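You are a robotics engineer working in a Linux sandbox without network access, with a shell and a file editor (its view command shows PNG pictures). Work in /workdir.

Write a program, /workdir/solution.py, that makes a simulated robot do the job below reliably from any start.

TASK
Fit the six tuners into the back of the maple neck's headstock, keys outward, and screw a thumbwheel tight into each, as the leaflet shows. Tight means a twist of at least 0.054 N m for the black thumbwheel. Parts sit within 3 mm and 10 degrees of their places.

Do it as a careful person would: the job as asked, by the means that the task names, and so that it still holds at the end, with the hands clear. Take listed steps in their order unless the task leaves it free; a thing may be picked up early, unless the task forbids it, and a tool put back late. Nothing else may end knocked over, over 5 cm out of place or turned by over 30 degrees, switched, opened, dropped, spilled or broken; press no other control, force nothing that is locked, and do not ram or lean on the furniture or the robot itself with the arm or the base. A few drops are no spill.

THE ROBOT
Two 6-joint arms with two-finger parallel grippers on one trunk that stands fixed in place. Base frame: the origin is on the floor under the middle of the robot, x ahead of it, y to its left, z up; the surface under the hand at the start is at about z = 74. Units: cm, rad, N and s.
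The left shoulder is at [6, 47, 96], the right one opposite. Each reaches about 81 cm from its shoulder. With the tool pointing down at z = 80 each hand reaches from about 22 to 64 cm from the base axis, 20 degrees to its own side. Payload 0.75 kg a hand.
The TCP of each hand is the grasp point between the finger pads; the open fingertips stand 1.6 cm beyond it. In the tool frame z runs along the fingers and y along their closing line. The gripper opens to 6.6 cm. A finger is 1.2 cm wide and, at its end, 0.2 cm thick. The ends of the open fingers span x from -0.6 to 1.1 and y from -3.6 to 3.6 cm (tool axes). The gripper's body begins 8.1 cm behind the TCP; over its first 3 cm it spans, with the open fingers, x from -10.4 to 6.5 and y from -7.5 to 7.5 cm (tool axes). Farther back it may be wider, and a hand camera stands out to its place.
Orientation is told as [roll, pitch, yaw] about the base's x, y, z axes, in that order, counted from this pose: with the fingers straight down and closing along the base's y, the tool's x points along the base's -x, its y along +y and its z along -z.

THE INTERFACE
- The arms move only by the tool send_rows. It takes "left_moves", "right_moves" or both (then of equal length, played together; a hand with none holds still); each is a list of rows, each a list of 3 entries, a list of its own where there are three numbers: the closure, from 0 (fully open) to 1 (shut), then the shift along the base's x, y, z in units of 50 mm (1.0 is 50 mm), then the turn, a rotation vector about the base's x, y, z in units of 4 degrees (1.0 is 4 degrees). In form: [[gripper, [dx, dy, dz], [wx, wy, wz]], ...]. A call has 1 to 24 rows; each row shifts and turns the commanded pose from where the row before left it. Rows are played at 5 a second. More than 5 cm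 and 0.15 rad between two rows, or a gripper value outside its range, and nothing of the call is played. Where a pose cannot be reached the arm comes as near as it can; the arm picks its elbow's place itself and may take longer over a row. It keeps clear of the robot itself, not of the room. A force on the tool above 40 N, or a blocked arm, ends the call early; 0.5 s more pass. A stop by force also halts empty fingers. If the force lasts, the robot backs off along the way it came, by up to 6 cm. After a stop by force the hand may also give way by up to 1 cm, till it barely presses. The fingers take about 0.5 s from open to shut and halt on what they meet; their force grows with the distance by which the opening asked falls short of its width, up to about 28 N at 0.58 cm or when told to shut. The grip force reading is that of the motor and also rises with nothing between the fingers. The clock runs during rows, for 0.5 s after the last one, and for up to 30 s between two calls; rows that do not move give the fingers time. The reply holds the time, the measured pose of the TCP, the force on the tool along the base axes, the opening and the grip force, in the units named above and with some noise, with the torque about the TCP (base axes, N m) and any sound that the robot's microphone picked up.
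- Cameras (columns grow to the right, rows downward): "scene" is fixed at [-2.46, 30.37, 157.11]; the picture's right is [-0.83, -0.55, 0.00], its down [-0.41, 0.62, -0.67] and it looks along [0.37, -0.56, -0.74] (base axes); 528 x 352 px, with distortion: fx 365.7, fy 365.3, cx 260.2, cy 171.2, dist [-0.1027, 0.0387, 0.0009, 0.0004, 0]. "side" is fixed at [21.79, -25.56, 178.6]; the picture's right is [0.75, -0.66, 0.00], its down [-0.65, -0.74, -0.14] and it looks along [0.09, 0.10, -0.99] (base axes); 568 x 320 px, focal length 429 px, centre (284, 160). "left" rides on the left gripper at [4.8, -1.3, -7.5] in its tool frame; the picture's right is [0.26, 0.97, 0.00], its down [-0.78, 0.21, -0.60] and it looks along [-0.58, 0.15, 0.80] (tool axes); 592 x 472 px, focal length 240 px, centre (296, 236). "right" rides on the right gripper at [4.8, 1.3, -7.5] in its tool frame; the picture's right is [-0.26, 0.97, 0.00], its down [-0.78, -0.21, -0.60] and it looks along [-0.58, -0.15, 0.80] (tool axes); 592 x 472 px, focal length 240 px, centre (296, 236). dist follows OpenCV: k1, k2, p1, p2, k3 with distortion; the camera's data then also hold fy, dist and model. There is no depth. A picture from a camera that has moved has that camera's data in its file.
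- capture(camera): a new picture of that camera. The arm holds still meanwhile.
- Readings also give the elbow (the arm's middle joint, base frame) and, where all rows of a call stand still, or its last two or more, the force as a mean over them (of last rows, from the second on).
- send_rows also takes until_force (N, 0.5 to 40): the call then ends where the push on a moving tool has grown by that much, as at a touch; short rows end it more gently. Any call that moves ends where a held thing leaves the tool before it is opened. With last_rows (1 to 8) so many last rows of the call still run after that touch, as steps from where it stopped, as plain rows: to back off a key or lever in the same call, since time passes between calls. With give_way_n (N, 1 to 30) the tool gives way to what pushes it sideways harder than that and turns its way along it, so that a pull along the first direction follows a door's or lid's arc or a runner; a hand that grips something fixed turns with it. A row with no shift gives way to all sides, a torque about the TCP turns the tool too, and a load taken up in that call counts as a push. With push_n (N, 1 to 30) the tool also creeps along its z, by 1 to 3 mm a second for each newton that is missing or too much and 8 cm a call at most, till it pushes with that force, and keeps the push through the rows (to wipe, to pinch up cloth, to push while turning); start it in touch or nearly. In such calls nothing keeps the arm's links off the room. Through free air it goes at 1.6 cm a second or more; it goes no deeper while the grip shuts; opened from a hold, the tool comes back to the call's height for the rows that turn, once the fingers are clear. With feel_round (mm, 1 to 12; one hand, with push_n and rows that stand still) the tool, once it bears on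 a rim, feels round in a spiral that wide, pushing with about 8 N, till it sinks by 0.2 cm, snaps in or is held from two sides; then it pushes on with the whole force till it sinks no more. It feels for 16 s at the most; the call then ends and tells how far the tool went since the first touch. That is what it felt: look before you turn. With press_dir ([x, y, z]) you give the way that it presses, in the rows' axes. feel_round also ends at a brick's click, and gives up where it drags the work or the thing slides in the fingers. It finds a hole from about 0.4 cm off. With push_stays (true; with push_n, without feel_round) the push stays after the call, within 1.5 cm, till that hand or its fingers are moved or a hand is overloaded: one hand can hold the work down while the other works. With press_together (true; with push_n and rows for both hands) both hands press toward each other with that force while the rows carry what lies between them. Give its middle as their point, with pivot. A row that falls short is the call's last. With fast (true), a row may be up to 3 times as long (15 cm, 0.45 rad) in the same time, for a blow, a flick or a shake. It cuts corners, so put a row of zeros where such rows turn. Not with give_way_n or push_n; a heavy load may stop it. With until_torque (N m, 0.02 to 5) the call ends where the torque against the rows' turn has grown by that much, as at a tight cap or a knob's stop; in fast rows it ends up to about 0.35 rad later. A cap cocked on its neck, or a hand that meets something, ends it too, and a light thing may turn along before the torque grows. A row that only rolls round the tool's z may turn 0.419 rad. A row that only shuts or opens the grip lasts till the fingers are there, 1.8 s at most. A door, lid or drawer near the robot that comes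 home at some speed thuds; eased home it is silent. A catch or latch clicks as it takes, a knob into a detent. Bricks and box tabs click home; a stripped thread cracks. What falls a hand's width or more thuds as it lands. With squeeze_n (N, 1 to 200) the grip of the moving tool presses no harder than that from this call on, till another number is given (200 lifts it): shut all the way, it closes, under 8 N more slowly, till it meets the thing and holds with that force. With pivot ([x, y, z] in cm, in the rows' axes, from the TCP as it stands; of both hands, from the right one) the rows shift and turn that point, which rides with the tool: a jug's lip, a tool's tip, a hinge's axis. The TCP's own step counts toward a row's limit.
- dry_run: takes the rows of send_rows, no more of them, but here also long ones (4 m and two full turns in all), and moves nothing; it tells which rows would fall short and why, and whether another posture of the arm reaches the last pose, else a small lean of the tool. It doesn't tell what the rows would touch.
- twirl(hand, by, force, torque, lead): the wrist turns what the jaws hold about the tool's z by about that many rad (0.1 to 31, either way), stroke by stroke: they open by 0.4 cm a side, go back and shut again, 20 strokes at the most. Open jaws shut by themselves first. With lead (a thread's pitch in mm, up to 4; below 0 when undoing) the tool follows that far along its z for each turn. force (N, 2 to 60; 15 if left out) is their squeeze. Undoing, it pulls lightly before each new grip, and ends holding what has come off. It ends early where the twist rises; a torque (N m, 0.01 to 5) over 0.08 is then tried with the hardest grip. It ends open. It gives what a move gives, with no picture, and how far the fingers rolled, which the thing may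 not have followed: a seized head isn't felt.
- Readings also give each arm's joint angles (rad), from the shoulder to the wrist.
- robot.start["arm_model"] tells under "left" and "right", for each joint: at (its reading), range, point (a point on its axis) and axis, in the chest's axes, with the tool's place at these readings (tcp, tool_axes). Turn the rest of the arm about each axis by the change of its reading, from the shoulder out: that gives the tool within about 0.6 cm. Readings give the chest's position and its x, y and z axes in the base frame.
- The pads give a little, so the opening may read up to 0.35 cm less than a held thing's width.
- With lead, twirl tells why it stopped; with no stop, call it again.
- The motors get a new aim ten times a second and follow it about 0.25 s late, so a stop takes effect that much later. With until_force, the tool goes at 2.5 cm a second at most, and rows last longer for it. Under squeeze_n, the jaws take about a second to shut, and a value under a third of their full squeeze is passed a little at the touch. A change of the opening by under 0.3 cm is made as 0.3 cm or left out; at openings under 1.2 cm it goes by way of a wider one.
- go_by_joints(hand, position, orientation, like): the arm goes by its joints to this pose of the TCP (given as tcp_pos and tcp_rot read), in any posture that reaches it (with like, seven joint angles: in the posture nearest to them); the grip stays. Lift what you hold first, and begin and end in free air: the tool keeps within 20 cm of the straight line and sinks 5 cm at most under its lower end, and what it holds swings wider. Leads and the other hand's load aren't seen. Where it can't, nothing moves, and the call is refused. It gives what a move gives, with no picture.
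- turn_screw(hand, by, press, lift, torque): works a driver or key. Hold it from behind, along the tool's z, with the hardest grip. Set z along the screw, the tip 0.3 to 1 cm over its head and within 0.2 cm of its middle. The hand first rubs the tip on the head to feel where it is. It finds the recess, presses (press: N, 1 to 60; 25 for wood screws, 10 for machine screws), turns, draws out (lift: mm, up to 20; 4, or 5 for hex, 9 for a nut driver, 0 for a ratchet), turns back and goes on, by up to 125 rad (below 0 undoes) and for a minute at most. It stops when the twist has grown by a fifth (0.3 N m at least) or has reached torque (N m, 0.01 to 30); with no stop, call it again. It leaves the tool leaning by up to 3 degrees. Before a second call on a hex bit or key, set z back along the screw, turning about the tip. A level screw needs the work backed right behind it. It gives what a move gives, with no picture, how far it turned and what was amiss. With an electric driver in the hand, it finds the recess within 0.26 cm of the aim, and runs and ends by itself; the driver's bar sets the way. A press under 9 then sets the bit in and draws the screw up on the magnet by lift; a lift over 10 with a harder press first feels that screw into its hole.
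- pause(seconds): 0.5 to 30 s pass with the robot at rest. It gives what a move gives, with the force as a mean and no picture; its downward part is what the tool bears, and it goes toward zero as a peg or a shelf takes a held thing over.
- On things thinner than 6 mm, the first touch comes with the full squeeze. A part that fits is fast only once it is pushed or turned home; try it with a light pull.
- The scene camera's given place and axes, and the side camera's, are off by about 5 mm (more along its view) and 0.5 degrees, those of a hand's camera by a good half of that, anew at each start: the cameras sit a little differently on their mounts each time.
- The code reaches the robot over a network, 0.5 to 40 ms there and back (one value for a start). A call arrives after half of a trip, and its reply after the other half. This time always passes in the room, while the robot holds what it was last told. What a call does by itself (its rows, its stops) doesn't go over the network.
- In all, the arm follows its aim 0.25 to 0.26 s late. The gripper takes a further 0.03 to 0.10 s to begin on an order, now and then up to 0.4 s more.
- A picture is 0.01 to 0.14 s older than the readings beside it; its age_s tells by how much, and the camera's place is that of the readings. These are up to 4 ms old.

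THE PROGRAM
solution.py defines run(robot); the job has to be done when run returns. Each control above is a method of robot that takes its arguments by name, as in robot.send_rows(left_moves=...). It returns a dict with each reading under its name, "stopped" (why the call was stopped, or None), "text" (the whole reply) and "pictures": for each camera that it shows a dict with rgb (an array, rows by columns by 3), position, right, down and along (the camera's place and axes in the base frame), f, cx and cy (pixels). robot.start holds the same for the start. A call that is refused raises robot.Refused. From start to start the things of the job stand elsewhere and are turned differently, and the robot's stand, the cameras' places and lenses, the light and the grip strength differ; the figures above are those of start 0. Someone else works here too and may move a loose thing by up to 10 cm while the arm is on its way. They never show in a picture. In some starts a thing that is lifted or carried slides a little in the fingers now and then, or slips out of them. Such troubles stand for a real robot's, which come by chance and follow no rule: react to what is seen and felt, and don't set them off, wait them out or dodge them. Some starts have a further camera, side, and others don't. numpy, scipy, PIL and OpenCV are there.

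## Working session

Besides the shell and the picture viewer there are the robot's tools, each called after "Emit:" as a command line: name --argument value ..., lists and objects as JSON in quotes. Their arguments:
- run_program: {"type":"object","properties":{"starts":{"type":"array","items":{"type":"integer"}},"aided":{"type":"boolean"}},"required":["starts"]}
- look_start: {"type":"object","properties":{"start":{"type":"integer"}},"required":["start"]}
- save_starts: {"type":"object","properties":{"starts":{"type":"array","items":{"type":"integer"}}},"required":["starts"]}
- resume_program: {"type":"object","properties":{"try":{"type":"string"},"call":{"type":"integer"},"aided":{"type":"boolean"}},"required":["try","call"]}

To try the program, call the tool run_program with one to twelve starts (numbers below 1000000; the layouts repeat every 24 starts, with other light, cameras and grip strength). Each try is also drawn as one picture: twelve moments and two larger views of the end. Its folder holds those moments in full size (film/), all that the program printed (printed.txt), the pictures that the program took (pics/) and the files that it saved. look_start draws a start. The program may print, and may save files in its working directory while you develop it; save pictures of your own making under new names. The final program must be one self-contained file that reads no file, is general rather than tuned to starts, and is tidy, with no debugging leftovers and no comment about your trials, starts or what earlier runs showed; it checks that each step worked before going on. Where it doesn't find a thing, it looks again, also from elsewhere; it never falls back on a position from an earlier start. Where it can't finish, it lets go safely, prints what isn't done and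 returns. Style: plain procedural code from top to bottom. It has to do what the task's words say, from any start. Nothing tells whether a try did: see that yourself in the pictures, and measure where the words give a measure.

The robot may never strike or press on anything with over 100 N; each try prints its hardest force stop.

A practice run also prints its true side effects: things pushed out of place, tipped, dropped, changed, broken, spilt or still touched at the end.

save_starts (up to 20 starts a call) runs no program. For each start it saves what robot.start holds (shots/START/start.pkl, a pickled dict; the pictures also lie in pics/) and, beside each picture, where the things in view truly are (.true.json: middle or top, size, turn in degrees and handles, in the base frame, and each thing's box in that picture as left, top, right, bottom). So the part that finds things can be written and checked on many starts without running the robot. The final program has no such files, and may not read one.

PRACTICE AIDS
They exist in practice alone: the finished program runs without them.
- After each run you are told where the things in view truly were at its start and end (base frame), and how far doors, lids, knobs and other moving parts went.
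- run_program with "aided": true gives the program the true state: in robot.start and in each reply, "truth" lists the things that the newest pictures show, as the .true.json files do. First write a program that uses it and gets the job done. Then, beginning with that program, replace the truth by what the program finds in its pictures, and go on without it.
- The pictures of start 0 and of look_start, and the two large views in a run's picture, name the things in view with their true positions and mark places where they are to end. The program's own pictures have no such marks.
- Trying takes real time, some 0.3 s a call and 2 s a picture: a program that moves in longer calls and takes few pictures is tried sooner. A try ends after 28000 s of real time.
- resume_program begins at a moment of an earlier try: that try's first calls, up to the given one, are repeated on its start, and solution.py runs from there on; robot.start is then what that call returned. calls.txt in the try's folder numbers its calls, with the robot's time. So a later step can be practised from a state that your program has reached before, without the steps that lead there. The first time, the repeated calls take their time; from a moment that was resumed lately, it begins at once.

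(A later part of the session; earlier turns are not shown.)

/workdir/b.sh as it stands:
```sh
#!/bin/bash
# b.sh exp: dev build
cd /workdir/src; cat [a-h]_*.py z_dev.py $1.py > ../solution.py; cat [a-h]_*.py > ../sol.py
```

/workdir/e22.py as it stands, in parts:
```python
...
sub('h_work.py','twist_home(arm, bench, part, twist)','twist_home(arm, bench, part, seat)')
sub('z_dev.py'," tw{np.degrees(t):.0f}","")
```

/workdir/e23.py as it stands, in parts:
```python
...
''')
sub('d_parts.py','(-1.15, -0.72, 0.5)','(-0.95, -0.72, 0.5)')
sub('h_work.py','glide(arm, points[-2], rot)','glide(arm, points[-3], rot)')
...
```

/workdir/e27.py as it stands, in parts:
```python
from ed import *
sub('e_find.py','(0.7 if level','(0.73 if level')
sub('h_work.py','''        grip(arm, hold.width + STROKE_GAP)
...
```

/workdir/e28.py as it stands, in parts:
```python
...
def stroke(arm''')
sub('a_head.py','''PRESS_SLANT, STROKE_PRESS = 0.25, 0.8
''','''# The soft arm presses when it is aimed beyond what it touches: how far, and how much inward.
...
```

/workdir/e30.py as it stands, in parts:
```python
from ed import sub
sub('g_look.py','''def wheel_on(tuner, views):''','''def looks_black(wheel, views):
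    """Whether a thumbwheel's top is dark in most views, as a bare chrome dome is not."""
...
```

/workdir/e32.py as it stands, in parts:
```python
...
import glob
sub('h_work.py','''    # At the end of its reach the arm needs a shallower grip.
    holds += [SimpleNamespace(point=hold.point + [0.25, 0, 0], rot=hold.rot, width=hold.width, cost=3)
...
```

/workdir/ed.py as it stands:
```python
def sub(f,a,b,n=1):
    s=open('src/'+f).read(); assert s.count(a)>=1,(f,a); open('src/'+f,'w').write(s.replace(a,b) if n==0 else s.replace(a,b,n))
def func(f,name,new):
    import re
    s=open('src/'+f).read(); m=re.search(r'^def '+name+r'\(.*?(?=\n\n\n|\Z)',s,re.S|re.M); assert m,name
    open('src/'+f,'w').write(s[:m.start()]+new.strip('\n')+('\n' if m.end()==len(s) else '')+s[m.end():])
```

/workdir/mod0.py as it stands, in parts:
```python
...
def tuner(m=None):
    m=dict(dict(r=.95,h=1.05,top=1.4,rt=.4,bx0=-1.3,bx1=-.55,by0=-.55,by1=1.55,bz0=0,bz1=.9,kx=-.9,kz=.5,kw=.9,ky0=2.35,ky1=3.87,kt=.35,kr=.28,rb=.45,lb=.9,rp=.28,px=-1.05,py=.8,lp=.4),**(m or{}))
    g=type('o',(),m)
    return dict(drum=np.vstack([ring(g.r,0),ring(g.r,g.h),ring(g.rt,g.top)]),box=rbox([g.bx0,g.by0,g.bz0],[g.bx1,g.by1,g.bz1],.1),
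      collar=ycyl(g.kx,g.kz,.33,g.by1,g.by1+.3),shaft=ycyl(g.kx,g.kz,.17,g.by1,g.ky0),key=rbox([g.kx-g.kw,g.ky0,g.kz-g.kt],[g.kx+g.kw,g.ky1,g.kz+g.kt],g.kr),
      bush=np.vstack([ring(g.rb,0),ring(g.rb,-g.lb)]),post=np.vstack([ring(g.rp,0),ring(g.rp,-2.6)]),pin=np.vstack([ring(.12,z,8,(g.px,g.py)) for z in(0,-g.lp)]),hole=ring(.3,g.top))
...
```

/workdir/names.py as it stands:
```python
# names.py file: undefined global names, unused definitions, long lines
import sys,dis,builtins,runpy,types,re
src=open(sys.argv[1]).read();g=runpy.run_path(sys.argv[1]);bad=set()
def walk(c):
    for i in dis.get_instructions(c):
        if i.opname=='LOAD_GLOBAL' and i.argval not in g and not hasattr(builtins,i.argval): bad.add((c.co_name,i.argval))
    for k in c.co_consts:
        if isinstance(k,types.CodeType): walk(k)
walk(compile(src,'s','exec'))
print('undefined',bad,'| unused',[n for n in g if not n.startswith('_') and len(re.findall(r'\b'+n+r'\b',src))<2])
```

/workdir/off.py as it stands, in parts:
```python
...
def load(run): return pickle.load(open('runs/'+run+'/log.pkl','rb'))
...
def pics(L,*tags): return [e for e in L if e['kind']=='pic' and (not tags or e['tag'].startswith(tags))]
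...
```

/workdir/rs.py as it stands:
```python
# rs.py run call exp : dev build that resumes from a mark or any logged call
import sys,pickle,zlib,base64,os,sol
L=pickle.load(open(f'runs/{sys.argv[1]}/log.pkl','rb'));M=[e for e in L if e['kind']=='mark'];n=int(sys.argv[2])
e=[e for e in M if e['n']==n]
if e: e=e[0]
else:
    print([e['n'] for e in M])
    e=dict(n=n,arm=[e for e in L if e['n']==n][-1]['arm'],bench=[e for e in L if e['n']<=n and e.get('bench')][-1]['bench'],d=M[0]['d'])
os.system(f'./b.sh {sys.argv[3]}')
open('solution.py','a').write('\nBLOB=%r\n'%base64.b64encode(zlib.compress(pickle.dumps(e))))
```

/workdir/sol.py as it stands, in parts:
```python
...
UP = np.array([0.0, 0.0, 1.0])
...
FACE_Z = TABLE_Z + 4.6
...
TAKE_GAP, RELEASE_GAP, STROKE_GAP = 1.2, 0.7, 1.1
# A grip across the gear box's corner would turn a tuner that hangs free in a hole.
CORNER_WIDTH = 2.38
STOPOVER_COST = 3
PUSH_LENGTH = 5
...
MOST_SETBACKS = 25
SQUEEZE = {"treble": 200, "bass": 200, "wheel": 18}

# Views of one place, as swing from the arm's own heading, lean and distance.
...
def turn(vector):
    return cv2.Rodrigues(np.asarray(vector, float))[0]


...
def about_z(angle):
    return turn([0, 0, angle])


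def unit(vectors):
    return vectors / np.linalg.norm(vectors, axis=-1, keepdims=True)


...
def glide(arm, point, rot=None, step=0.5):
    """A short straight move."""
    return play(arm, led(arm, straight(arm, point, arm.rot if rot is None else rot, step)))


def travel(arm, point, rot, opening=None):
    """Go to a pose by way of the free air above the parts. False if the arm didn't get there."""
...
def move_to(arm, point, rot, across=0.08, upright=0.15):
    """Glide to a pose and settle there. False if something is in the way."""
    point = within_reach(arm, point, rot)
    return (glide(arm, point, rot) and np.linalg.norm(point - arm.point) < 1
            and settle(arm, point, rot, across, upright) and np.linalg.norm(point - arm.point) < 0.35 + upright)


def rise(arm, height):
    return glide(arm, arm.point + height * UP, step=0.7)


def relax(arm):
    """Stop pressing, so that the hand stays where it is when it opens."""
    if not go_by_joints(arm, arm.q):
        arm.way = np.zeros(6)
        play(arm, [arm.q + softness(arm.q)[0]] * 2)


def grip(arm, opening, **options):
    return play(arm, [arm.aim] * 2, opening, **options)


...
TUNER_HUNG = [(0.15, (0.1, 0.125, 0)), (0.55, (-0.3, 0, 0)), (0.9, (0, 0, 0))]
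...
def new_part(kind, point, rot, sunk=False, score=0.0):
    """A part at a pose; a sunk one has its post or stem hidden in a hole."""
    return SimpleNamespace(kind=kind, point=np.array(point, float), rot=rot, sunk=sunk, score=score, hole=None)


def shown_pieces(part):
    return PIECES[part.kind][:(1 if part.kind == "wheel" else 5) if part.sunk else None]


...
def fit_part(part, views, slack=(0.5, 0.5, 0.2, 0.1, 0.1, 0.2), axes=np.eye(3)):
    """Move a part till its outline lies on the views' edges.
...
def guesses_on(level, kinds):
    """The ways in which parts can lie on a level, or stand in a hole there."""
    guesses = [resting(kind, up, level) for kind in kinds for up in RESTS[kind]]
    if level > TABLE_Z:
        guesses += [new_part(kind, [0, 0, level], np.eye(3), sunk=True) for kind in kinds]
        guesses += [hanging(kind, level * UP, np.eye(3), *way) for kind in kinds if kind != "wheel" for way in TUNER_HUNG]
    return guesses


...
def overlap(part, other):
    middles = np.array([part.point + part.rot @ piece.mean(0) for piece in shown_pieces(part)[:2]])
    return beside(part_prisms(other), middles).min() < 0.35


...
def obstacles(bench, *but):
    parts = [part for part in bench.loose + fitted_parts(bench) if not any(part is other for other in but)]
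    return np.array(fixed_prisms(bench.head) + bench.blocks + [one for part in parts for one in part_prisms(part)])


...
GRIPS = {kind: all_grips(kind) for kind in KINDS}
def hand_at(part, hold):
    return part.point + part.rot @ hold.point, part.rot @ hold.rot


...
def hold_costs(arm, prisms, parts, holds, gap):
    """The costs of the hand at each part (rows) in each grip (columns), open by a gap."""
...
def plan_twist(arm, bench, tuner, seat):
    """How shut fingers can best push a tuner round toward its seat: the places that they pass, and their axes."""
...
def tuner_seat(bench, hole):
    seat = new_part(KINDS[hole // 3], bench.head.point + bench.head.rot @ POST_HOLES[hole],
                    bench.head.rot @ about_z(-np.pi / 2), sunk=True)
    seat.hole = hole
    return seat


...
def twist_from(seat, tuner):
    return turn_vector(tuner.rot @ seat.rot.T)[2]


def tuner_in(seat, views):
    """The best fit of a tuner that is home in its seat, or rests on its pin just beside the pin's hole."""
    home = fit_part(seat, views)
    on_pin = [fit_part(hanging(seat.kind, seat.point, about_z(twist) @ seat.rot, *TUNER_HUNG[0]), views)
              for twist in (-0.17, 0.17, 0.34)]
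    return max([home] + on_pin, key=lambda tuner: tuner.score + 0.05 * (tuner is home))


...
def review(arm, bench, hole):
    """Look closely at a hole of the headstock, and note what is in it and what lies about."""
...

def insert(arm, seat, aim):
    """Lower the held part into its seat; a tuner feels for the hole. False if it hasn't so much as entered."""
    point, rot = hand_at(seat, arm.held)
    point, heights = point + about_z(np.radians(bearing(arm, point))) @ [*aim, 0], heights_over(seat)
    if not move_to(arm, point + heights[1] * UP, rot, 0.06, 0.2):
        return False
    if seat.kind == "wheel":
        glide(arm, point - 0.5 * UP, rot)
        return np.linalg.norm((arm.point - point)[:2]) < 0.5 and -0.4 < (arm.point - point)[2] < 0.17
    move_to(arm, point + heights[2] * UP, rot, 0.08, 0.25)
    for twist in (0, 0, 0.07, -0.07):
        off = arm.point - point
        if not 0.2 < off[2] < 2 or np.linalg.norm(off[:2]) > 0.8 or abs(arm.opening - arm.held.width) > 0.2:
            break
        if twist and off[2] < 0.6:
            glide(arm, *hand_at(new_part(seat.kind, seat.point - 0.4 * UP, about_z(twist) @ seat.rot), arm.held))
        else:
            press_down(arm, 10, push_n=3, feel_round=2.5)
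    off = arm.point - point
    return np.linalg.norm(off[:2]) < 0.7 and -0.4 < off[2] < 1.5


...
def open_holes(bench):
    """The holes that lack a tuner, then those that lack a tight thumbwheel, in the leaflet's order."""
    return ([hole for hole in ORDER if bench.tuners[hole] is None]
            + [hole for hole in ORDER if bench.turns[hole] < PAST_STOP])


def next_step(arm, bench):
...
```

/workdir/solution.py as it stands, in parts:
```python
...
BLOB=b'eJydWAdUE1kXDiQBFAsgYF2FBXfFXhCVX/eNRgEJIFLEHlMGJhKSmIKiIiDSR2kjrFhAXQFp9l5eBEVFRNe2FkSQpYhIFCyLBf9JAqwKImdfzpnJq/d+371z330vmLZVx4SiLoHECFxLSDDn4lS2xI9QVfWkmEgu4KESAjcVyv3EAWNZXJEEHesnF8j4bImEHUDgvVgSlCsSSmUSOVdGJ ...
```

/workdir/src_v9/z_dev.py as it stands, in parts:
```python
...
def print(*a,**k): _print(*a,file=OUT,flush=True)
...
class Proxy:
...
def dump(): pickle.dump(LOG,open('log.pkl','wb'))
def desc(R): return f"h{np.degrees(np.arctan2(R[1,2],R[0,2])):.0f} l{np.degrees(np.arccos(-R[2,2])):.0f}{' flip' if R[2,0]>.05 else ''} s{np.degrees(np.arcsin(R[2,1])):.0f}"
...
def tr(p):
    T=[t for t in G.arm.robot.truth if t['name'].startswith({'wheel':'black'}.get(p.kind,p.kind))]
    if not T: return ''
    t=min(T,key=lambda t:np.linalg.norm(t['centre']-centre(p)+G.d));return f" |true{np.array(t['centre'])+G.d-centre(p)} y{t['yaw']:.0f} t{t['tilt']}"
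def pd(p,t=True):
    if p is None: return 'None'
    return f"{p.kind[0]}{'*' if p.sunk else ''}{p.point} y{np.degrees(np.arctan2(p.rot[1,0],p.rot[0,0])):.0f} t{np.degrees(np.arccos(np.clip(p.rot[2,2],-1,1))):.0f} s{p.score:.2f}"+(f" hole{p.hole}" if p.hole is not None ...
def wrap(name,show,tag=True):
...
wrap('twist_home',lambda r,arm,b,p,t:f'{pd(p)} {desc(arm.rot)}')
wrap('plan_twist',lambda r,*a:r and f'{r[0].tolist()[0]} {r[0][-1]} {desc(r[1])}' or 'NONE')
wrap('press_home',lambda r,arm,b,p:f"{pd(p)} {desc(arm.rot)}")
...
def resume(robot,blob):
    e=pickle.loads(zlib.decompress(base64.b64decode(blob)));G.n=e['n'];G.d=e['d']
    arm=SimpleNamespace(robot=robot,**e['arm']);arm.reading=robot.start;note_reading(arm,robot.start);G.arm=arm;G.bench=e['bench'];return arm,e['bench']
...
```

View /workdir/v/a.png

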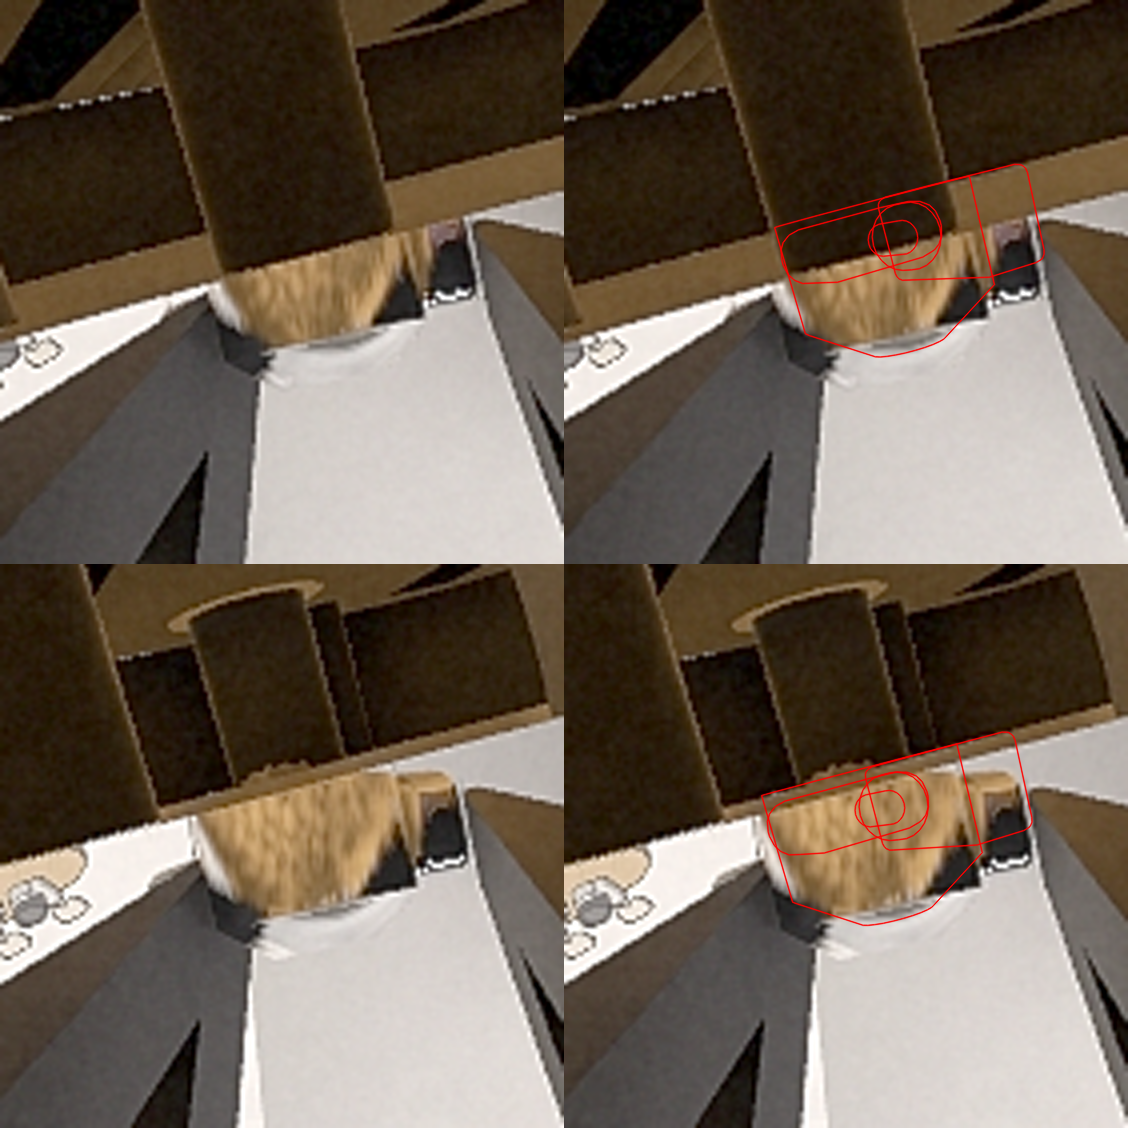

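```bash
cd /workdir && cat > src/x18.py <<'EOF'
def rub_home(arm, bench, tuner, seat, press=0.3, length=0.6):
    holds = [hold for hold in GRIPS[seat.kind] if hold.width == CORNER_WIDTH]
    costs = hold_costs(arm, obstacles(bench, tuner), [seat], holds, TAKE_GAP)[0] + [hold.cost for hold in holds]
    if np.isfinite(costs.min()):
        point, rot = hand_at(seat, holds[costs.argmin()])
        side, ahead = rot[:, 1] * np.sign(rot[:, 1] @ seat.rot[:, 0]), unit(rot[:, 2] * [1, 1, 0])
        first, last = [point - length * ahead, point][::-int(np.sign(np.cross(side, ahead)[2] * twist_from(seat, tuner)))]
        shift = (TAKE_GAP / 2 + press) * side
        print('rub',desc(rot),first,last,side)
        if travel(arm, first + 3 * UP, rot, CORNER_WIDTH + TAKE_GAP) and move_to(arm, first+1.2*UP, rot, 0.1, 0.4) and move_to(arm, first, rot, 0.1, 0.2):
            glide(arm, first - shift, rot);print(arm.point-first+shift,tr(tuner))
            glide(arm, last - shift, rot, 0.15);print(arm.point-last+shift,tr(tuner))
            glide(arm, last, rot);print(arm.point-last,tr(tuner))
        rise(arm, 2)
def run(robot):
    robot=Proxy(robot)
    try:
        arm,bench=resume(robot,BLOB);hole=open_holes(bench)[0];review(arm,bench,hole)
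        for _ in range(4):
            if bench.tuners[hole]: break
            seat=tuner_seat(bench,hole)
            part=[part for part in bench.loose if overlap(part, seat) and part.point[2] > FACE_Z - 0.5][0];print(pd(part))
            TAG[0]='rub';rub_home(arm,bench,part,seat);review(arm,bench,hole)
    finally: dump()
EOF
python3 rs.py 053_start290 84 x18; python3 names.py sol.py; grep -n "" runs/047_start194/out.txt | sed -n 20,40p | cut -c1-190
```

```text
undefined set() | unused ['run']
20:[67 109s c0] carry: t*[67.33 -0.76 78.6 ] y-90 t0 s0.00 hole2 h35 l63 s-0
21:[74 129s c0] press_down: t[67.16 -1.   78.47] y-90 t5 s0.00 |true[ 0.18 -0.08  0.4 ] y-102 t10
22:[74 129s c0] insert: True off[-0.17 -0.25 -0.13] t[67.16 -1.   78.47] y-90 t5 s0.00 |true[ 0.18 -0.08  0.4 ] y-102 t10
23:[84 145s c2] review: 2 head[64.63 -4.76] true[] n=12 None
24:[84 145s c9] next_step: MARK 000000 turns[0 0 0 0 0 0]
25:[89 158s c0] press_down: [66.93 -1.32 80.71] f[-0.6, 0.5, -0.7]
26:[90 159s c0] press_home: t*[67.23 -1.25 79.35] y-99 t5 s0.47 |true[ 0.14  0.57 -0.27] y-100 t9 h40 l63 s-1
27:[96 169s c2] review: 2 head[64.63 -4.76] true[array([64.63, -4.86])] n=12 None
28:[96 169s c2] next_step: MARK 000000 turns[0 0 0 0 0 0]
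29:[96 169s c0] plan_twist: NONE
30:[96 169s c0] twist_home: t*[67.2  -1.09 79.58] y-98 t6 s0.47 |true[ 0.2   0.36 -0.44] y-100 t9 h79 l48 s-0
31:[102 179s c2] review: 2 head[64.63 -4.76] true[] n=12 None
32:[102 179s c2] next_step: MARK 000000 turns[0 0 0 0 0 0]
33:[108 192s c0] press_down: [66.9  -1.22 80.66] f[1.7, 0.8, -1.0]
34:[109 194s c0] press_home: t*[67.19 -0.98 79.58] y-100 t6 s0.50 |true[ 0.11  0.49 -0.83] y-90 t0 h39 l62 s-0
35:[115 204s c2] review: 2 head[64.63 -4.76] true[array([64.63, -4.86])] n=11 t*[67.28 -0.8  78.62] y-89 t1 s0.67 |true[ 0.01  0.02 -0.03] y-90 t0
36:[115 204s c2] next_step: MARK 001000 turns[0 0 0 0 0 0]
37:[121 215s c3] inspect: t*[53.86 -0.21 77.15] y-80 t0 s0.72 |true[0.01 0.1  0.04] y-80 t0 n=11
38:[132 234s c0] take: True w2.38 h39 l50 s-0 open2.45 t[53.83 -0.24 80.25] y-79 t1 s0.00 |true[0.04 0.13 0.14] y-81 t2
39:[133 234s c0] check_hold: True open2.45 at[ 1.3  -0.26  0.18] hold[-0.54  0.43  1.14] z[-0.39  0.7  -0.61] t[53.8  -0.26 80.39] y-80 t2 s0.00 |true[0.09 0.17 0.06] y-81 t2
40:[135 237s c0] check_hold: True open2.45 at[ 1.3  -0.26  0.18] hold[-0.56  0.42  1.14] z[-0.38  0.7  -0.61] t[67.24 -4.93 81.36] y-90 t1 s0.00 |true[0.15 0.06 0.06] y-91 t0
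```

Emit:
resume_program --try "053_start290" --call 84 --aided true

```text
start 290: the program ran to its end; ended at 207 s after 37 calls; force stops 0; side effects: none; picture: runs/055_start290/film.png
truly, at the start (base frame, cm): treble side tuner middle [37.0, -1.8, 75.3], turned 97.0 degrees; treble side tuner middle [54.9, 0.3, 76.6], turned -80.0 degrees; treble side tuner middle [55.9, -5.1, 76.6], turned -80.0 degrees; bass side tuner middle [46.7, 4.5, 76.6], turned -80.0 degrees; bass side tuner middle [47.7, -0.9, 76.6], turned -80.0 degrees; bass side tuner middle [47.1, -15.2, 75.3], turned 164.0 degrees; black thumbwheel middle [41.7, -11.6, 74.8], turned 92.0 degrees; black thumbwheel middle [54.4, -40.1, 74.8], turned -78.0 degrees; black thumbwheel middle [54.5, -20.4, 74.8], turned -138.0 degrees; black thumbwheel middle [57.2, -13.0, 74.8], turned 64.0 degrees; black thumbwheel middle [39.4, -37.4, 74.8], turned 108.0 degrees; black thumbwheel middle [55.8, -28.2, 74.8], turned -82.0 degrees; tuner block middle [51.3, -0.5, 75.6], turned -80.0 degrees; red tape gun middle [55.6, 19.4, 76.9], turned 2.0 degrees; thumbwheel block middle [48.3, -27.0, 74.8], turned -90.0 degrees; brown carton right bottom flap middle [44.8, 39.0, 74.4], turned to -0.0 degrees (shut 90.0, open 0.0)
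truly, at the end (base frame, cm): treble side tuner middle [37.0, -1.8, 75.3], turned 97.0 degrees; treble side tuner middle [54.9, 0.3, 76.6], turned -80.0 degrees; treble side tuner middle [68.4, -0.5, 78.0], turned -90.0 degrees; bass side tuner middle [46.7, 4.5, 76.6], turned -80.0 degrees; bass side tuner middle [47.7, -0.9, 76.6], turned -80.0 degrees; bass side tuner middle [47.1, -15.2, 75.3], turned 164.0 degrees; black thumbwheel middle [41.7, -11.6, 74.8], turned 92.0 degrees; black thumbwheel middle [54.4, -40.1, 74.8], turned -78.0 degrees; black thumbwheel middle [54.5, -20.4, 74.8], turned -138.0 degrees; black thumbwheel middle [57.2, -13.0, 74.8], turned 64.0 degrees; black thumbwheel middle [39.4, -37.4, 74.8], turned 108.0 degrees; black thumbwheel middle [55.8, -28.2, 74.8], turned -82.0 degrees; tuner leaflet middle [82.2, -19.9, 87.3], turned -92.0 degrees; maple guitar neck middle [64.3, -29.2, 77.6], turned -90.0 degrees; tuner block middle [51.3, -0.5, 75.6], turned -80.0 degrees; thumbwheel block middle [48.3, -27.0, 74.8], turned -90.0 degrees
truly, parts that move: brown carton right bottom flap turns from 90 (shut) to 0 (open) degrees: -0 at the start, -0 to -0 on the way, -0 at the end
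```

```bash
cd /workdir && cat runs/055_start290/out.txt | cut -c1-200
```

```text
[90 149s c5] review: 2 head[64.66 -4.85] true[array([64.3, -5. ])] n=12 None
t*[67.31 -0.86 78.73] y-99 t10 s0.66 |true[-0.36 -0.16  0.06] y-99 t9
rub h35 l63 s0 [66.88 -0.86 79.68] [67.37 -0.52 79.68] [ 0.57 -0.82 -0.  ]
[ 0.14 -0.26 -0.09]  |true[-0.36 -0.16  0.16] y-99 t8
[-0.05 -0.31 -0.25]  |true[-0.36 -0.16  0.26] y-99 t9
[-0.12  0.01 -0.04]  |true[-0.36 -0.16  0.06] y-100 t7
[106 180s c2] review: 2 head[64.66 -4.85] true[array([64.3, -5. ])] n=12 None
t*[67.39 -0.8  78.67] y-98 t11 s0.65 |true[-0.44 -0.27  0.13] y-100 t7
rub h35 l63 s0 [66.88 -0.86 79.68] [67.37 -0.52 79.68] [ 0.57 -0.82 -0.  ]
[ 0.1  -0.27 -0.06]  |true[-0.44 -0.27  0.23] y-100 t7
[ 0.01 -0.23  0.03]  |true[-0.44 -0.17  0.33] y-98 t10
[-0.06  0.06  0.23]  |true[-0.54  0.03 -0.27] y-90 t0
[121 207s c2] review: 2 head[64.66 -4.85] true[array([64.3, -5. ])] n=11 t*[67.31 -0.82 78.57] y-89 t1 s0.67 |true[-0.37 -0.09  0.02] y-90 t0
```

```bash
cd /workdir && cat > src/x19.py <<'EOF'
def turn_home(arm, bench, tuner, seat):
    holds = [hold for hold in GRIPS[seat.kind] if hold.width == CORNER_WIDTH]
    costs = hold_costs(arm, obstacles(bench, tuner), [seat], holds, TAKE_GAP)[0] + [hold.cost for hold in holds]
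    if np.isfinite(costs.min()):
        point, rot = hand_at(seat, holds[costs.argmin()])
        print('turn',desc(rot),point)
        if travel(arm, point + 3 * UP, rot, CORNER_WIDTH + TAKE_GAP) and move_to(arm, point+1.2*UP, rot, 0.1, 0.4) and move_to(arm, point, rot, 0.1, 0.2):
            grip(arm, 0, squeeze_n=10);print(arm.opening,arm.point-point,desc(arm.rot),tr(tuner))
            for k in (1,2,3):
                spin=about_z(-k*0.6*twist_from(seat,tuner))
                glide(arm, seat.point+spin@(point-seat.point)-0.3*UP, spin@rot);print(arm.opening,arm.point-point,desc(arm.rot),tr(tuner))
            relax(arm);grip(arm,CORNER_WIDTH+RELEASE_GAP);print(tr(tuner))
        rise(arm, 2)
def run(robot):
    robot=Proxy(robot)
    try:
        arm,bench=resume(robot,BLOB);hole=open_holes(bench)[0];review(arm,bench,hole)
        for _ in range(3):
            if bench.tuners[hole]: break
            seat=tuner_seat(bench,hole)
            part=[part for part in bench.loose if overlap(part, seat) and part.point[2] > FACE_Z - 0.5][0];print(pd(part))
            TAG[0]='rub';turn_home(arm,bench,part,seat);review(arm,bench,hole)
    finally: dump()
EOF
python3 rs.py 053_start290 84 x19; python3 names.py sol.py
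```

```text
undefined set() | unused ['run']
```

Emit:
resume_program --try "053_start290" --call 84 --aided true

```text
start 290: the program ran to its end; ended at 255 s after 64 calls; force stops 0; side effects: none; picture: runs/056_start290/film.png
truly, at the start (base frame, cm): treble side tuner middle [37.0, -1.8, 75.3], turned 97.0 degrees; treble side tuner middle [54.9, 0.3, 76.6], turned -80.0 degrees; treble side tuner middle [55.9, -5.1, 76.6], turned -80.0 degrees; bass side tuner middle [46.7, 4.5, 76.6], turned -80.0 degrees; bass side tuner middle [47.7, -0.9, 76.6], turned -80.0 degrees; bass side tuner middle [47.1, -15.2, 75.3], turned 164.0 degrees; black thumbwheel middle [41.7, -11.6, 74.8], turned 92.0 degrees; black thumbwheel middle [54.4, -40.1, 74.8], turned -78.0 degrees; black thumbwheel middle [54.5, -20.4, 74.8], turned -138.0 degrees; black thumbwheel middle [57.2, -13.0, 74.8], turned 64.0 degrees; black thumbwheel middle [39.4, -37.4, 74.8], turned 108.0 degrees; black thumbwheel middle [55.8, -28.2, 74.8], turned -82.0 degrees; tuner block middle [51.3, -0.5, 75.6], turned -80.0 degrees; red tape gun middle [55.6, 19.4, 76.9], turned 2.0 degrees; thumbwheel block middle [48.3, -27.0, 74.8], turned -90.0 degrees; brown carton right bottom flap middle [44.8, 39.0, 74.4], turned to -0.0 degrees (shut 90.0, open 0.0)
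truly, at the end (base frame, cm): treble side tuner middle [37.0, -1.8, 75.3], turned 97.0 degrees; treble side tuner middle [54.9, 0.3, 76.6], turned -80.0 degrees; treble side tuner middle [68.3, -1.6, 78.3], turned -128.0 degrees; bass side tuner middle [46.7, 4.5, 76.6], turned -80.0 degrees; bass side tuner middle [47.7, -0.9, 76.6], turned -80.0 degrees; bass side tuner middle [47.1, -15.2, 75.3], turned 164.0 degrees; black thumbwheel middle [41.7, -11.6, 74.8], turned 92.0 degrees; black thumbwheel middle [54.4, -40.1, 74.8], turned -78.0 degrees; black thumbwheel middle [54.5, -20.4, 74.8], turned -138.0 degrees; black thumbwheel middle [57.2, -13.0, 74.8], turned 64.0 degrees; black thumbwheel middle [39.4, -37.4, 74.8], turned 108.0 degrees; black thumbwheel middle [55.8, -28.2, 74.8], turned -82.0 degrees; tuner leaflet middle [82.2, -19.9, 87.3], turned -92.0 degrees; tuner block middle [51.3, -0.5, 75.6], turned -80.0 degrees; maple guitar neck middle [64.2, -29.3, 77.6], turned -90.0 degrees; thumbwheel block middle [48.3, -27.0, 74.8], turned -90.0 degrees
truly, parts that move: brown carton right bottom flap turns from 90 (shut) to 0 (open) degrees: -0 at the start, -0 to -0 on the way, -0 at the end
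```

```bash
cd /workdir && cat runs/056_start290/out.txt | cut -c1-200
```

```text
[90 149s c5] review: 2 head[64.66 -4.85] true[array([64.3, -5. ])] n=12 None
t*[67.32 -0.89 78.73] y-99 t10 s0.67 |true[-0.37 -0.13  0.05] y-99 t9
turn h35 l63 s0 [67.37 -0.52 79.68]
2.41 [-0.   -0.05  0.06] h35 l62 s-0  |true[-0.37 -0.13  0.15] y-99 t8
2.41 [-0.08 -0.01  0.13] h41 l63 s-0  |true[-0.47  0.07  0.15] y-94 t8
2.41 [-0.25 -0.13  0.19] h46 l63 s-0  |true[-0.57  0.07  0.25] y-90 t8
1.9 [-0.33 -0.52 -0.09] h49 l63 s-0  |true[-0.57 -0.53  0.15] y-116 t3
 |true[-0.47 -0.53  0.05] y-115 t9
[107 182s c3] review: 2 head[64.5  -4.94] true[array([64.2, -5.1])] n=12 None
t*[67.2  -0.96 78.71] y-114 t10 s0.60 |true[-0.36 -0.07  0.12] y-115 t9
turn h35 l63 s0 [67.21 -0.61 79.68]
1.85 [ 0.2  -0.11  0.23] h34 l62 s-0  |true[-0.56 -0.57  0.22] y-137 t5
1.85 [-0.23 -0.55 -0.01] h50 l63 s-0  |true[-0.46 -0.47  0.12] y-128 t10
1.79 [-0.45 -0.92 -0.03] h54 l63 s-0  |true[-0.46 -0.37  0.12] y-127 t10
!! 121 rub 207.6 ['stopped in row 5 (right hand): the held thing left the tool; the commanded pose is now the measured one']
0.0 [-1.92 -1.65  0.13] h62 l63 s-0  |true[-0.56 -0.57  0.12] y-131 t8
 |true[-0.56 -0.57  0.12] y-131 t8
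[130 222s c3] review: 2 head[64.5  -4.94] true[array([64.2, -5.1])] n=12 None
t*[67.17 -0.86 78.83] y-131 t11 s0.58 |true[-0.41 -0.22 -0.02] y-131 t8
turn h35 l63 s0 [67.21 -0.61 79.68]
1.88 [ 0.26 -0.08  0.28] h35 l63 s-0  |true[-0.41 -0.22  0.18] y-135 t6
1.79 [-0.35 -0.77 -0.22] h52 l63 s0  |true[-0.31 -0.12 -0.02] y-128 t10
1.79 [-0.68 -1.23 -0.34] h54 l63 s-0  |true[-0.31 -0.12 -0.02] y-129 t11
1.79 [-0.44 -0.99 -0.4 ] h50 l62 s-0  |true[-0.31 -0.12 -0.02] y-128 t4
 |true[-0.31 -0.12 -0.12] y-128 t9
[148 255s c3] review: 2 head[64.5  -4.94] true[array([64.2, -5.1])] n=12 None
```

```bash
cd /workdir && python3 - <<'EOF'
from ed import *
func('h_work.py','twist_home','''
def turn_home(arm, bench, tuner, seat):
    """Grip a tuner where it hangs, across its gear box's corner, and turn it toward where its pin drops in."""
    turned = new_part(seat.kind, seat.point, about_z(-np.clip(twist_from(seat, tuner), -0.2, 0.2)) @ seat.rot)
    holds = [hold for hold in GRIPS[seat.kind] if hold.width == CORNER_WIDTH]
    costs = hold_costs(arm, obstacles(bench, tuner), [seat, turned], holds, TAKE_GAP).sum(0)
    hold = holds[np.argmin(costs + [hold.cost for hold in holds])]
    point, rot = hand_at(seat, hold)
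    if np.isfinite(costs.min()) and travel(arm, point + 3 * UP, rot, hold.width + TAKE_GAP):
        if move_to(arm, point + 1.2 * UP, rot, 0.1, 0.4) and move_to(arm, point, rot, 0.1, 0.2):
            grip(arm, 0, squeeze_n=LIGHT_SQUEEZE)
            glide(arm, *hand_at(turned, hold))
            relax(arm)
            grip(arm, hold.width + TAKE_GAP)
        rise(arm, 2)


def twist_home(arm, bench, tuner, seat):
    """Push a tuner round in its hole, toward where its pin drops in; if that is out of reach, turn it."""
    push = plan_twist(arm, bench, tuner, seat)
    if push is None:
        return turn_home(arm, bench, tuner, seat)
    points, rot = push
    if travel(arm, points[0] + 2 * UP, rot, 0) and all(move_to(arm, point, rot, 0.1, 0.2) for point in points):
        glide(arm, points[-3], rot)
    rise(arm, 2)
''')
sub('a_head.py','''SQUEEZE = {"treble": 200, "bass": 200, "wheel": 18}
''','''SQUEEZE, LIGHT_SQUEEZE = {"treble": 200, "bass": 200, "wheel": 18}, 10
''')
sub('z_dev.py',"wrap('plan_twist'","wrap('turn_home',lambda r,arm,b,p,t:f'{pd(p)} {desc(arm.rot)}')\nwrap('plan_twist'")
EOF
cat > src/x20.py <<'EOF'
def run(robot):
    robot=Proxy(robot)
    try:
        arm,bench=resume(robot,BLOB);hole=HOLE;review(arm,bench,hole);bench.setbacks=0
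        for _ in range(10):
            if bench.tuners[hole]: break
            next_step(arm,bench);bench.setbacks+=1
    finally: dump()
EOF
python3 rs.py 053_start290 84 x20; echo HOLE=2 >> solution.py; python3 names.py sol.py
```

```text
undefined set() | unused ['run']
```

Emit:
resume_program --try "053_start290" --call 84 --aided true

```text
start 290: the program ran to its end; ended at 182 s after 24 calls; force stops 0; side effects: none; picture: runs/057_start290/film.png
truly, at the start (base frame, cm): treble side tuner middle [37.0, -1.8, 75.3], turned 97.0 degrees; treble side tuner middle [54.9, 0.3, 76.6], turned -80.0 degrees; treble side tuner middle [55.9, -5.1, 76.6], turned -80.0 degrees; bass side tuner middle [46.7, 4.5, 76.6], turned -80.0 degrees; bass side tuner middle [47.7, -0.9, 76.6], turned -80.0 degrees; bass side tuner middle [47.1, -15.2, 75.3], turned 164.0 degrees; black thumbwheel middle [41.7, -11.6, 74.8], turned 92.0 degrees; black thumbwheel middle [54.4, -40.1, 74.8], turned -78.0 degrees; black thumbwheel middle [54.5, -20.4, 74.8], turned -138.0 degrees; black thumbwheel middle [57.2, -13.0, 74.8], turned 64.0 degrees; black thumbwheel middle [39.4, -37.4, 74.8], turned 108.0 degrees; black thumbwheel middle [55.8, -28.2, 74.8], turned -82.0 degrees; tuner block middle [51.3, -0.5, 75.6], turned -80.0 degrees; red tape gun middle [55.6, 19.4, 76.9], turned 2.0 degrees; thumbwheel block middle [48.3, -27.0, 74.8], turned -90.0 degrees; brown carton right bottom flap middle [44.8, 39.0, 74.4], turned to -0.0 degrees (shut 90.0, open 0.0)
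truly, at the end (base frame, cm): treble side tuner middle [37.0, -1.8, 75.3], turned 97.0 degrees; treble side tuner middle [54.9, 0.3, 76.6], turned -80.0 degrees; treble side tuner middle [68.4, -0.6, 78.0], turned -92.0 degrees; bass side tuner middle [46.7, 4.5, 76.6], turned -80.0 degrees; bass side tuner middle [47.7, -0.9, 76.6], turned -80.0 degrees; bass side tuner middle [47.1, -15.2, 75.3], turned 164.0 degrees; black thumbwheel middle [41.7, -11.6, 74.8], turned 92.0 degrees; black thumbwheel middle [54.4, -40.1, 74.8], turned -78.0 degrees; black thumbwheel middle [54.5, -20.4, 74.8], turned -138.0 degrees; black thumbwheel middle [57.2, -13.0, 74.8], turned 64.0 degrees; black thumbwheel middle [39.4, -37.4, 74.8], turned 108.0 degrees; black thumbwheel middle [55.8, -28.2, 74.8], turned -82.0 degrees; tuner leaflet middle [82.2, -19.9, 87.3], turned -92.0 degrees; maple guitar neck middle [64.3, -29.2, 77.6], turned -90.0 degrees; tuner block middle [51.3, -0.5, 75.6], turned -80.0 degrees; thumbwheel block middle [48.3, -27.0, 74.8], turned -90.0 degrees
truly, parts that move: brown carton right bottom flap turns from 90 (shut) to 0 (open) degrees: -0 at the start, -0 to -0 on the way, -0 at the end
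```

```bash
cd /workdir && cat runs/057_start290/out.txt | cut -c1-200; python3 rs.py 053_start290 284 x20; echo HOLE=0 >> solution.py
```

```text
[90 149s c5] review: 2 head[64.66 -4.85] true[array([64.3, -5. ])] n=12 None
[90 149s c0] plan_twist: NONE
[102 172s c0] turn_home: t*[67.32 -0.8  78.68] y-99 t11 s0.65 |true[-0.49 -0.   -0.33] y-92 t0 h42 l62 s-0
[102 172s c0] twist_home: t*[67.32 -0.8  78.68] y-99 t11 s0.65 |true[-0.49 -0.   -0.33] y-92 t0 h42 l62 s-0
[108 182s c2] review: 2 head[64.66 -4.85] true[array([64.3, -5. ])] n=11 t*[67.32 -0.87 78.57] y-92 t1 s0.70 |true[-0.4  -0.07  0.01] y-92 t0
[108 182s c2] next_step: MARK 001000 turns[0 0 0 0 0 0]
```

Emit:
resume_program --try "053_start290" --call 284 --aided true

```text
start 290: the program ran to its end; ended at 560 s after 26 calls; force stops 0; side effects: none; picture: runs/058_start290/film.png
truly, at the start (base frame, cm): treble side tuner middle [37.0, -1.8, 75.3], turned 97.0 degrees; treble side tuner middle [54.9, 0.3, 76.6], turned -80.0 degrees; treble side tuner middle [55.9, -5.1, 76.6], turned -80.0 degrees; bass side tuner middle [46.7, 4.5, 76.6], turned -80.0 degrees; bass side tuner middle [47.7, -0.9, 76.6], turned -80.0 degrees; bass side tuner middle [47.1, -15.2, 75.3], turned 164.0 degrees; black thumbwheel middle [41.7, -11.6, 74.8], turned 92.0 degrees; black thumbwheel middle [54.4, -40.1, 74.8], turned -78.0 degrees; black thumbwheel middle [54.5, -20.4, 74.8], turned -138.0 degrees; black thumbwheel middle [57.2, -13.0, 74.8], turned 64.0 degrees; black thumbwheel middle [39.4, -37.4, 74.8], turned 108.0 degrees; black thumbwheel middle [55.8, -28.2, 74.8], turned -82.0 degrees; tuner block middle [51.3, -0.5, 75.6], turned -80.0 degrees; red tape gun middle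 [55.6, 19.4, 76.9], turned 2.0 degrees; thumbwheel block middle [48.3, -27.0, 74.8], turned -90.0 degrees; brown carton right bottom flap middle [44.8, 39.0, 74.4], turned to -0.0 degrees (shut 90.0, open 0.0)
truly, at the end (base frame, cm): treble side tuner middle [68.5, -8.5, 78.0], turned -90.0 degrees; treble side tuner middle [68.5, -4.5, 78.0], turned -90.0 degrees; treble side tuner middle [68.5, -0.7, 78.3], turned -99.0 degrees; bass side tuner middle [46.8, 4.5, 76.6], turned -82.0 degrees; bass side tuner middle [47.7, -1.0, 76.6], turned -82.0 degrees; bass side tuner middle [47.1, -15.2, 75.3], turned 164.0 degrees; black thumbwheel middle [41.7, -11.6, 74.8], turned 92.0 degrees; black thumbwheel middle [54.4, -40.1, 74.8], turned -78.0 degrees; black thumbwheel middle [54.5, -20.4, 74.8], turned -138.0 degrees; black thumbwheel middle [57.2, -13.0, 74.8], turned 64.0 degrees; black thumbwheel middle [39.4, -37.4, 74.8], turned 108.0 degrees; black thumbwheel middle [55.8, -28.2, 74.8], turned -82.0 degrees; tuner block middle [51.3, -0.6, 75.6], turned -81.0 degrees; tuner leaflet middle [82.2, -19.9, 87.3], turned -92.0 degrees; maple guitar neck middle [64.3, -29.2, 77.6], turned -90.0 degrees; thumbwheel block middle [48.3, -27.0, 74.8], turned -90.0 degrees
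truly, parts that move: brown carton right bottom flap turns from 90 (shut) to 0 (open) degrees: -0 at the start, -0 to -0 on the way, -0 at the end; brown carton back bottom flap turns from 90 (shut) to 0 (open) degrees: 0 at the start, 0 to 0 on the way, 0 at the end
```

```bash
cd /workdir && cat runs/058_start290/out.txt | cut -c1-200; python3 rs.py 047_start194 84 x20; echo HOLE=2 >> solution.py
```

```text
[290 525s c5] review: 0 head[64.68 -4.84] true[array([64.3, -5. ])] n=10 None
[290 525s c0] plan_twist: [69.30976493226336, -11.37404504116391, 79.74533257319663] [70.2  -9.18 79.75] h30 l50 s0
[304 552s c0] twist_home: t*[67.42 -8.92 78.85] y-120 t8 s0.67 |true[-0.43  0.75 -0.37] y-90 t0 h30 l50 s-0
[310 560s c2] review: 0 head[64.68 -4.84] true[array([64.3, -5. ])] n=9 t*[67.4  -8.78 78.58] y-90 t1 s0.75 |true[-0.35 -0.13  0.01] y-90 t0
[310 560s c2] next_step: MARK 111000 turns[0 0 0 0 0 0]
```

Emit:
resume_program --try "047_start194" --call 84 --aided true

```text
start 194: the program ran to its end; ended at 207 s after 34 calls; force stops 0; side effects: none; picture: runs/059_start194/film.png
truly, at the start (base frame, cm): treble side tuner middle [37.0, -1.8, 75.3], turned 96.0 degrees; treble side tuner middle [54.9, 0.3, 76.6], turned -80.0 degrees; treble side tuner middle [55.9, -5.1, 76.6], turned -80.0 degrees; bass side tuner middle [46.7, 4.5, 76.6], turned -80.0 degrees; bass side tuner middle [47.7, -1.0, 76.6], turned -80.0 degrees; bass side tuner middle [47.1, -15.3, 75.3], turned 164.0 degrees; black thumbwheel middle [41.7, -11.6, 74.8], turned 92.0 degrees; black thumbwheel middle [54.3, -40.1, 74.8], turned -78.0 degrees; black thumbwheel middle [54.5, -20.4, 74.8], turned -138.0 degrees; black thumbwheel middle [57.2,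 -13.0, 74.8], turned 64.0 degrees; black thumbwheel middle [39.4, -37.4, 74.8], turned 108.0 degrees; black thumbwheel middle [55.8, -28.2, 74.8], turned -82.0 degrees; thumbwheel block middle [48.3, -27.0, 74.8], turned -90.0 degrees; maple guitar neck middle [64.3, -29.2, 77.6], turned -90.0 degrees; tuner block middle [51.3, -0.5, 75.6], turned -80.0 degrees; red tape gun middle [55.7, 19.4, 76.9], turned 2.0 degrees
truly, at the end (base frame, cm): treble side tuner middle [37.0, -1.8, 75.3], turned 96.0 degrees; treble side tuner middle [54.9, 0.3, 76.6], turned -80.0 degrees; treble side tuner middle [68.3, -0.7, 78.0], turned -92.0 degrees; bass side tuner middle [46.7, 4.5, 76.6], turned -80.0 degrees; bass side tuner middle [47.7, -1.0, 76.6], turned -80.0 degrees; bass side tuner middle [47.1, -15.3, 75.3], turned 164.0 degrees; black thumbwheel middle [41.7, -11.6, 74.8], turned 92.0 degrees; black thumbwheel middle [54.3, -40.1, 74.8], turned -78.0 degrees; black thumbwheel middle [54.5, -20.4, 74.8], turned -138.0 degrees; black thumbwheel middle [57.2, -13.0, 74.8], turned 64.0 degrees; black thumbwheel middle [39.4, -37.4, 74.8], turned 108.0 degrees; tuner leaflet middle [82.2, -20.0, 87.3], turned -92.0 degrees; tuner block middle [51.3, -0.5, 75.6], turned -80.0 degrees; maple guitar neck middle [64.2, -29.3, 77.6], turned -90.0 degrees; thumbwheel block middle [48.3, -27.0, 74.8], turned -90.0 degrees; red tape gun middle [55.7, 19.4, 76.9], turned 2.0 degrees
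truly, parts that move: brown carton right bottom flap turns from 90 (shut) to 0 (open) degrees: -0 at the start, -0 to -0 on the way, -0 at the end; brown carton back bottom flap turns from 90 (shut) to 0 (open) degrees: 0 at the start, 0 to 0 on the way, 0 at the end
```

```bash
cd /workdir && cat runs/059_start194/out.txt | cut -c1-200; python3 - <<'EOF'
from off import *
L=load('058_start290')
for e in pics(L,'review')[:3]: print(e['n'],[(t['centre'],t['yaw'],t['tilt']) for t in e['truth'] if t['name'].startswith('treble')])
EOF
```

```text
[90 152s c4] review: 2 head[64.63 -4.76] true[array([64.63, -4.86])] n=12 None
[90 152s c0] plan_twist: NONE
[101 174s c0] turn_home: t*[67.36 -0.74 78.66] y-103 t9 s0.58 |true[-0.18  0.06  0.21] y-98 t9 h43 l63 s-0
[101 174s c0] twist_home: t*[67.36 -0.74 78.66] y-103 t9 s0.58 |true[-0.18  0.06  0.21] y-98 t9 h43 l63 s-0
[107 185s c2] review: 2 head[64.63 -4.76] true[array([64.53, -4.86])] n=12 None
[107 185s c2] next_step: MARK 000000 turns[0 0 0 0 0 0]
[111 195s c0] press_down: [66.94 -1.17 80.57] f[-1.7, 1.7, 1.4]
[112 197s c0] press_home: t*[67.25 -0.81 78.77] y-97 t10 s0.61 |true[-0.14  0.04 -0.29] y-92 t0 h40 l63 s-0
[118 207s c1] review: 2 head[64.63 -4.76] true[array([64.53, -4.86])] n=11 t*[67.24 -0.82 78.56] y-91 t1 s0.64 |true[-0.07 -0.03  0.03] y-92 t0
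[118 207s c2] next_step: MARK 001000 turns[0 0 0 0 0 0]
286 [([68.5, -9.3, 78.4], -120.0, 8), ([68.5, -4.5, 78.0], -90.0, 0), ([68.5, -0.7, 78.3], -99.0, 10)]
288 [([68.5, -9.3, 78.4], -120.0, 8), ([68.5, -4.5, 78.0], -90.0, 0), ([68.5, -0.7, 78.3], -99.0, 10)]
290 [([68.5, -9.3, 78.4], -120.0, 8), ([68.5, -4.5, 78.0], -90.0, 0), ([68.5, -0.7, 78.3], -99.0, 10)]
```

```bash
cd /workdir && python3 - <<'EOF'
from ed import *
sub('d_parts.py','''def shown_pieces(part):''','''def twisted(part, angle):
    return new_part(part.kind, part.point, about_z(angle) @ part.rot, part.sunk)


def shown_pieces(part):''')
func('d_parts.py','hanging','''
def hanging(home, height, tilt):
    """A tuner that hangs in a hole, above the pose that it would have if it were home."""
    tilt = np.multiply(tilt, [-1 if home.kind == "bass" else 1, 1, 1])
    return new_part(home.kind, home.point + height * UP, home.rot @ turn(tilt), sunk=True)
''')
sub('e_find.py','''        guesses += [new_part(kind, [0, 0, level], np.eye(3), sunk=True) for kind in kinds]
        guesses += [hanging(kind, level * UP, np.eye(3), *way) for kind in kinds if kind != "wheel" for way in TUNER_HUNG]
''','''        homes = [new_part(kind, [0, 0, level], np.eye(3), sunk=True) for kind in kinds]
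        guesses += homes + [hanging(home, *way) for home in homes if home.kind != "wheel" for way in TUNER_HUNG]
''')
sub('g_look.py','''    on_pin = [fit_part(hanging(seat.kind, seat.point, about_z(twist) @ seat.rot, *TUNER_HUNG[0]), views)
              for twist in (-0.17, 0.17, 0.34)]
''','''    on_pin = [fit_part(hanging(twisted(seat, twist), *TUNER_HUNG[0]), views) for twist in (-0.17, 0.17, 0.34)]
''')
sub('h_work.py','''    turned = new_part(seat.kind, seat.point, about_z(-np.clip(twist_from(seat, tuner), -0.2, 0.2)) @ seat.rot)
''','''    turned = twisted(seat, -np.clip(twist_from(seat, tuner), -0.2, 0.2))
''')
sub('h_work.py','''def insert(arm, seat, aim):
    """Lower the held part into its seat; a tuner feels for the hole. False if it hasn't so much as entered."""
    point, rot = hand_at(seat, arm.held)
''','''def give_in_grip(hold):
    """How far a tuner turns in the fingers as it is pressed in; it does when held askew across its corner."""
    x, y, _ = hold.rot[:, 2]
    return 0.4 * (CORNER_SKEW - np.arctan2(-x, abs(y))) * np.sign(y) * (hold.width == CORNER_WIDTH)


def insert(arm, seat, aim):
    """Lower the held part into its seat; a tuner feels for the hole. False if it hasn't so much as entered."""
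    point, rot = hand_at(twisted(seat, -give_in_grip(arm.held)), arm.held)
''')
sub('a_head.py','''# A grip across the gear box's corner would turn a tuner that hangs free in a hole.
CORNER_WIDTH = 2.38
''','''# A grip across the gear box's corner: its width, and the skew (rad) at which it doesn't tend to turn the tuner.
CORNER_WIDTH, CORNER_SKEW = 2.38, 0.48
''')
EOF
./b.sh x3; python3 names.py sol.py; awk 'length>120' sol.py; python3 - <<'EOF'
from sol import *
for k in ('treble','bass'):
    print(sorted({round(float(np.degrees(give_in_grip(h))),1) for h in GRIPS[k]}))
print(give_in_grip(GRIPS['wheel'][0]))
EOF
```

```text
undefined set() | unused ['run']
[-3.0, -1.8, -0.6, 0.0, 0.6]
[-0.6, 0.0, 0.6, 1.8, 3.0]
-0.0
```

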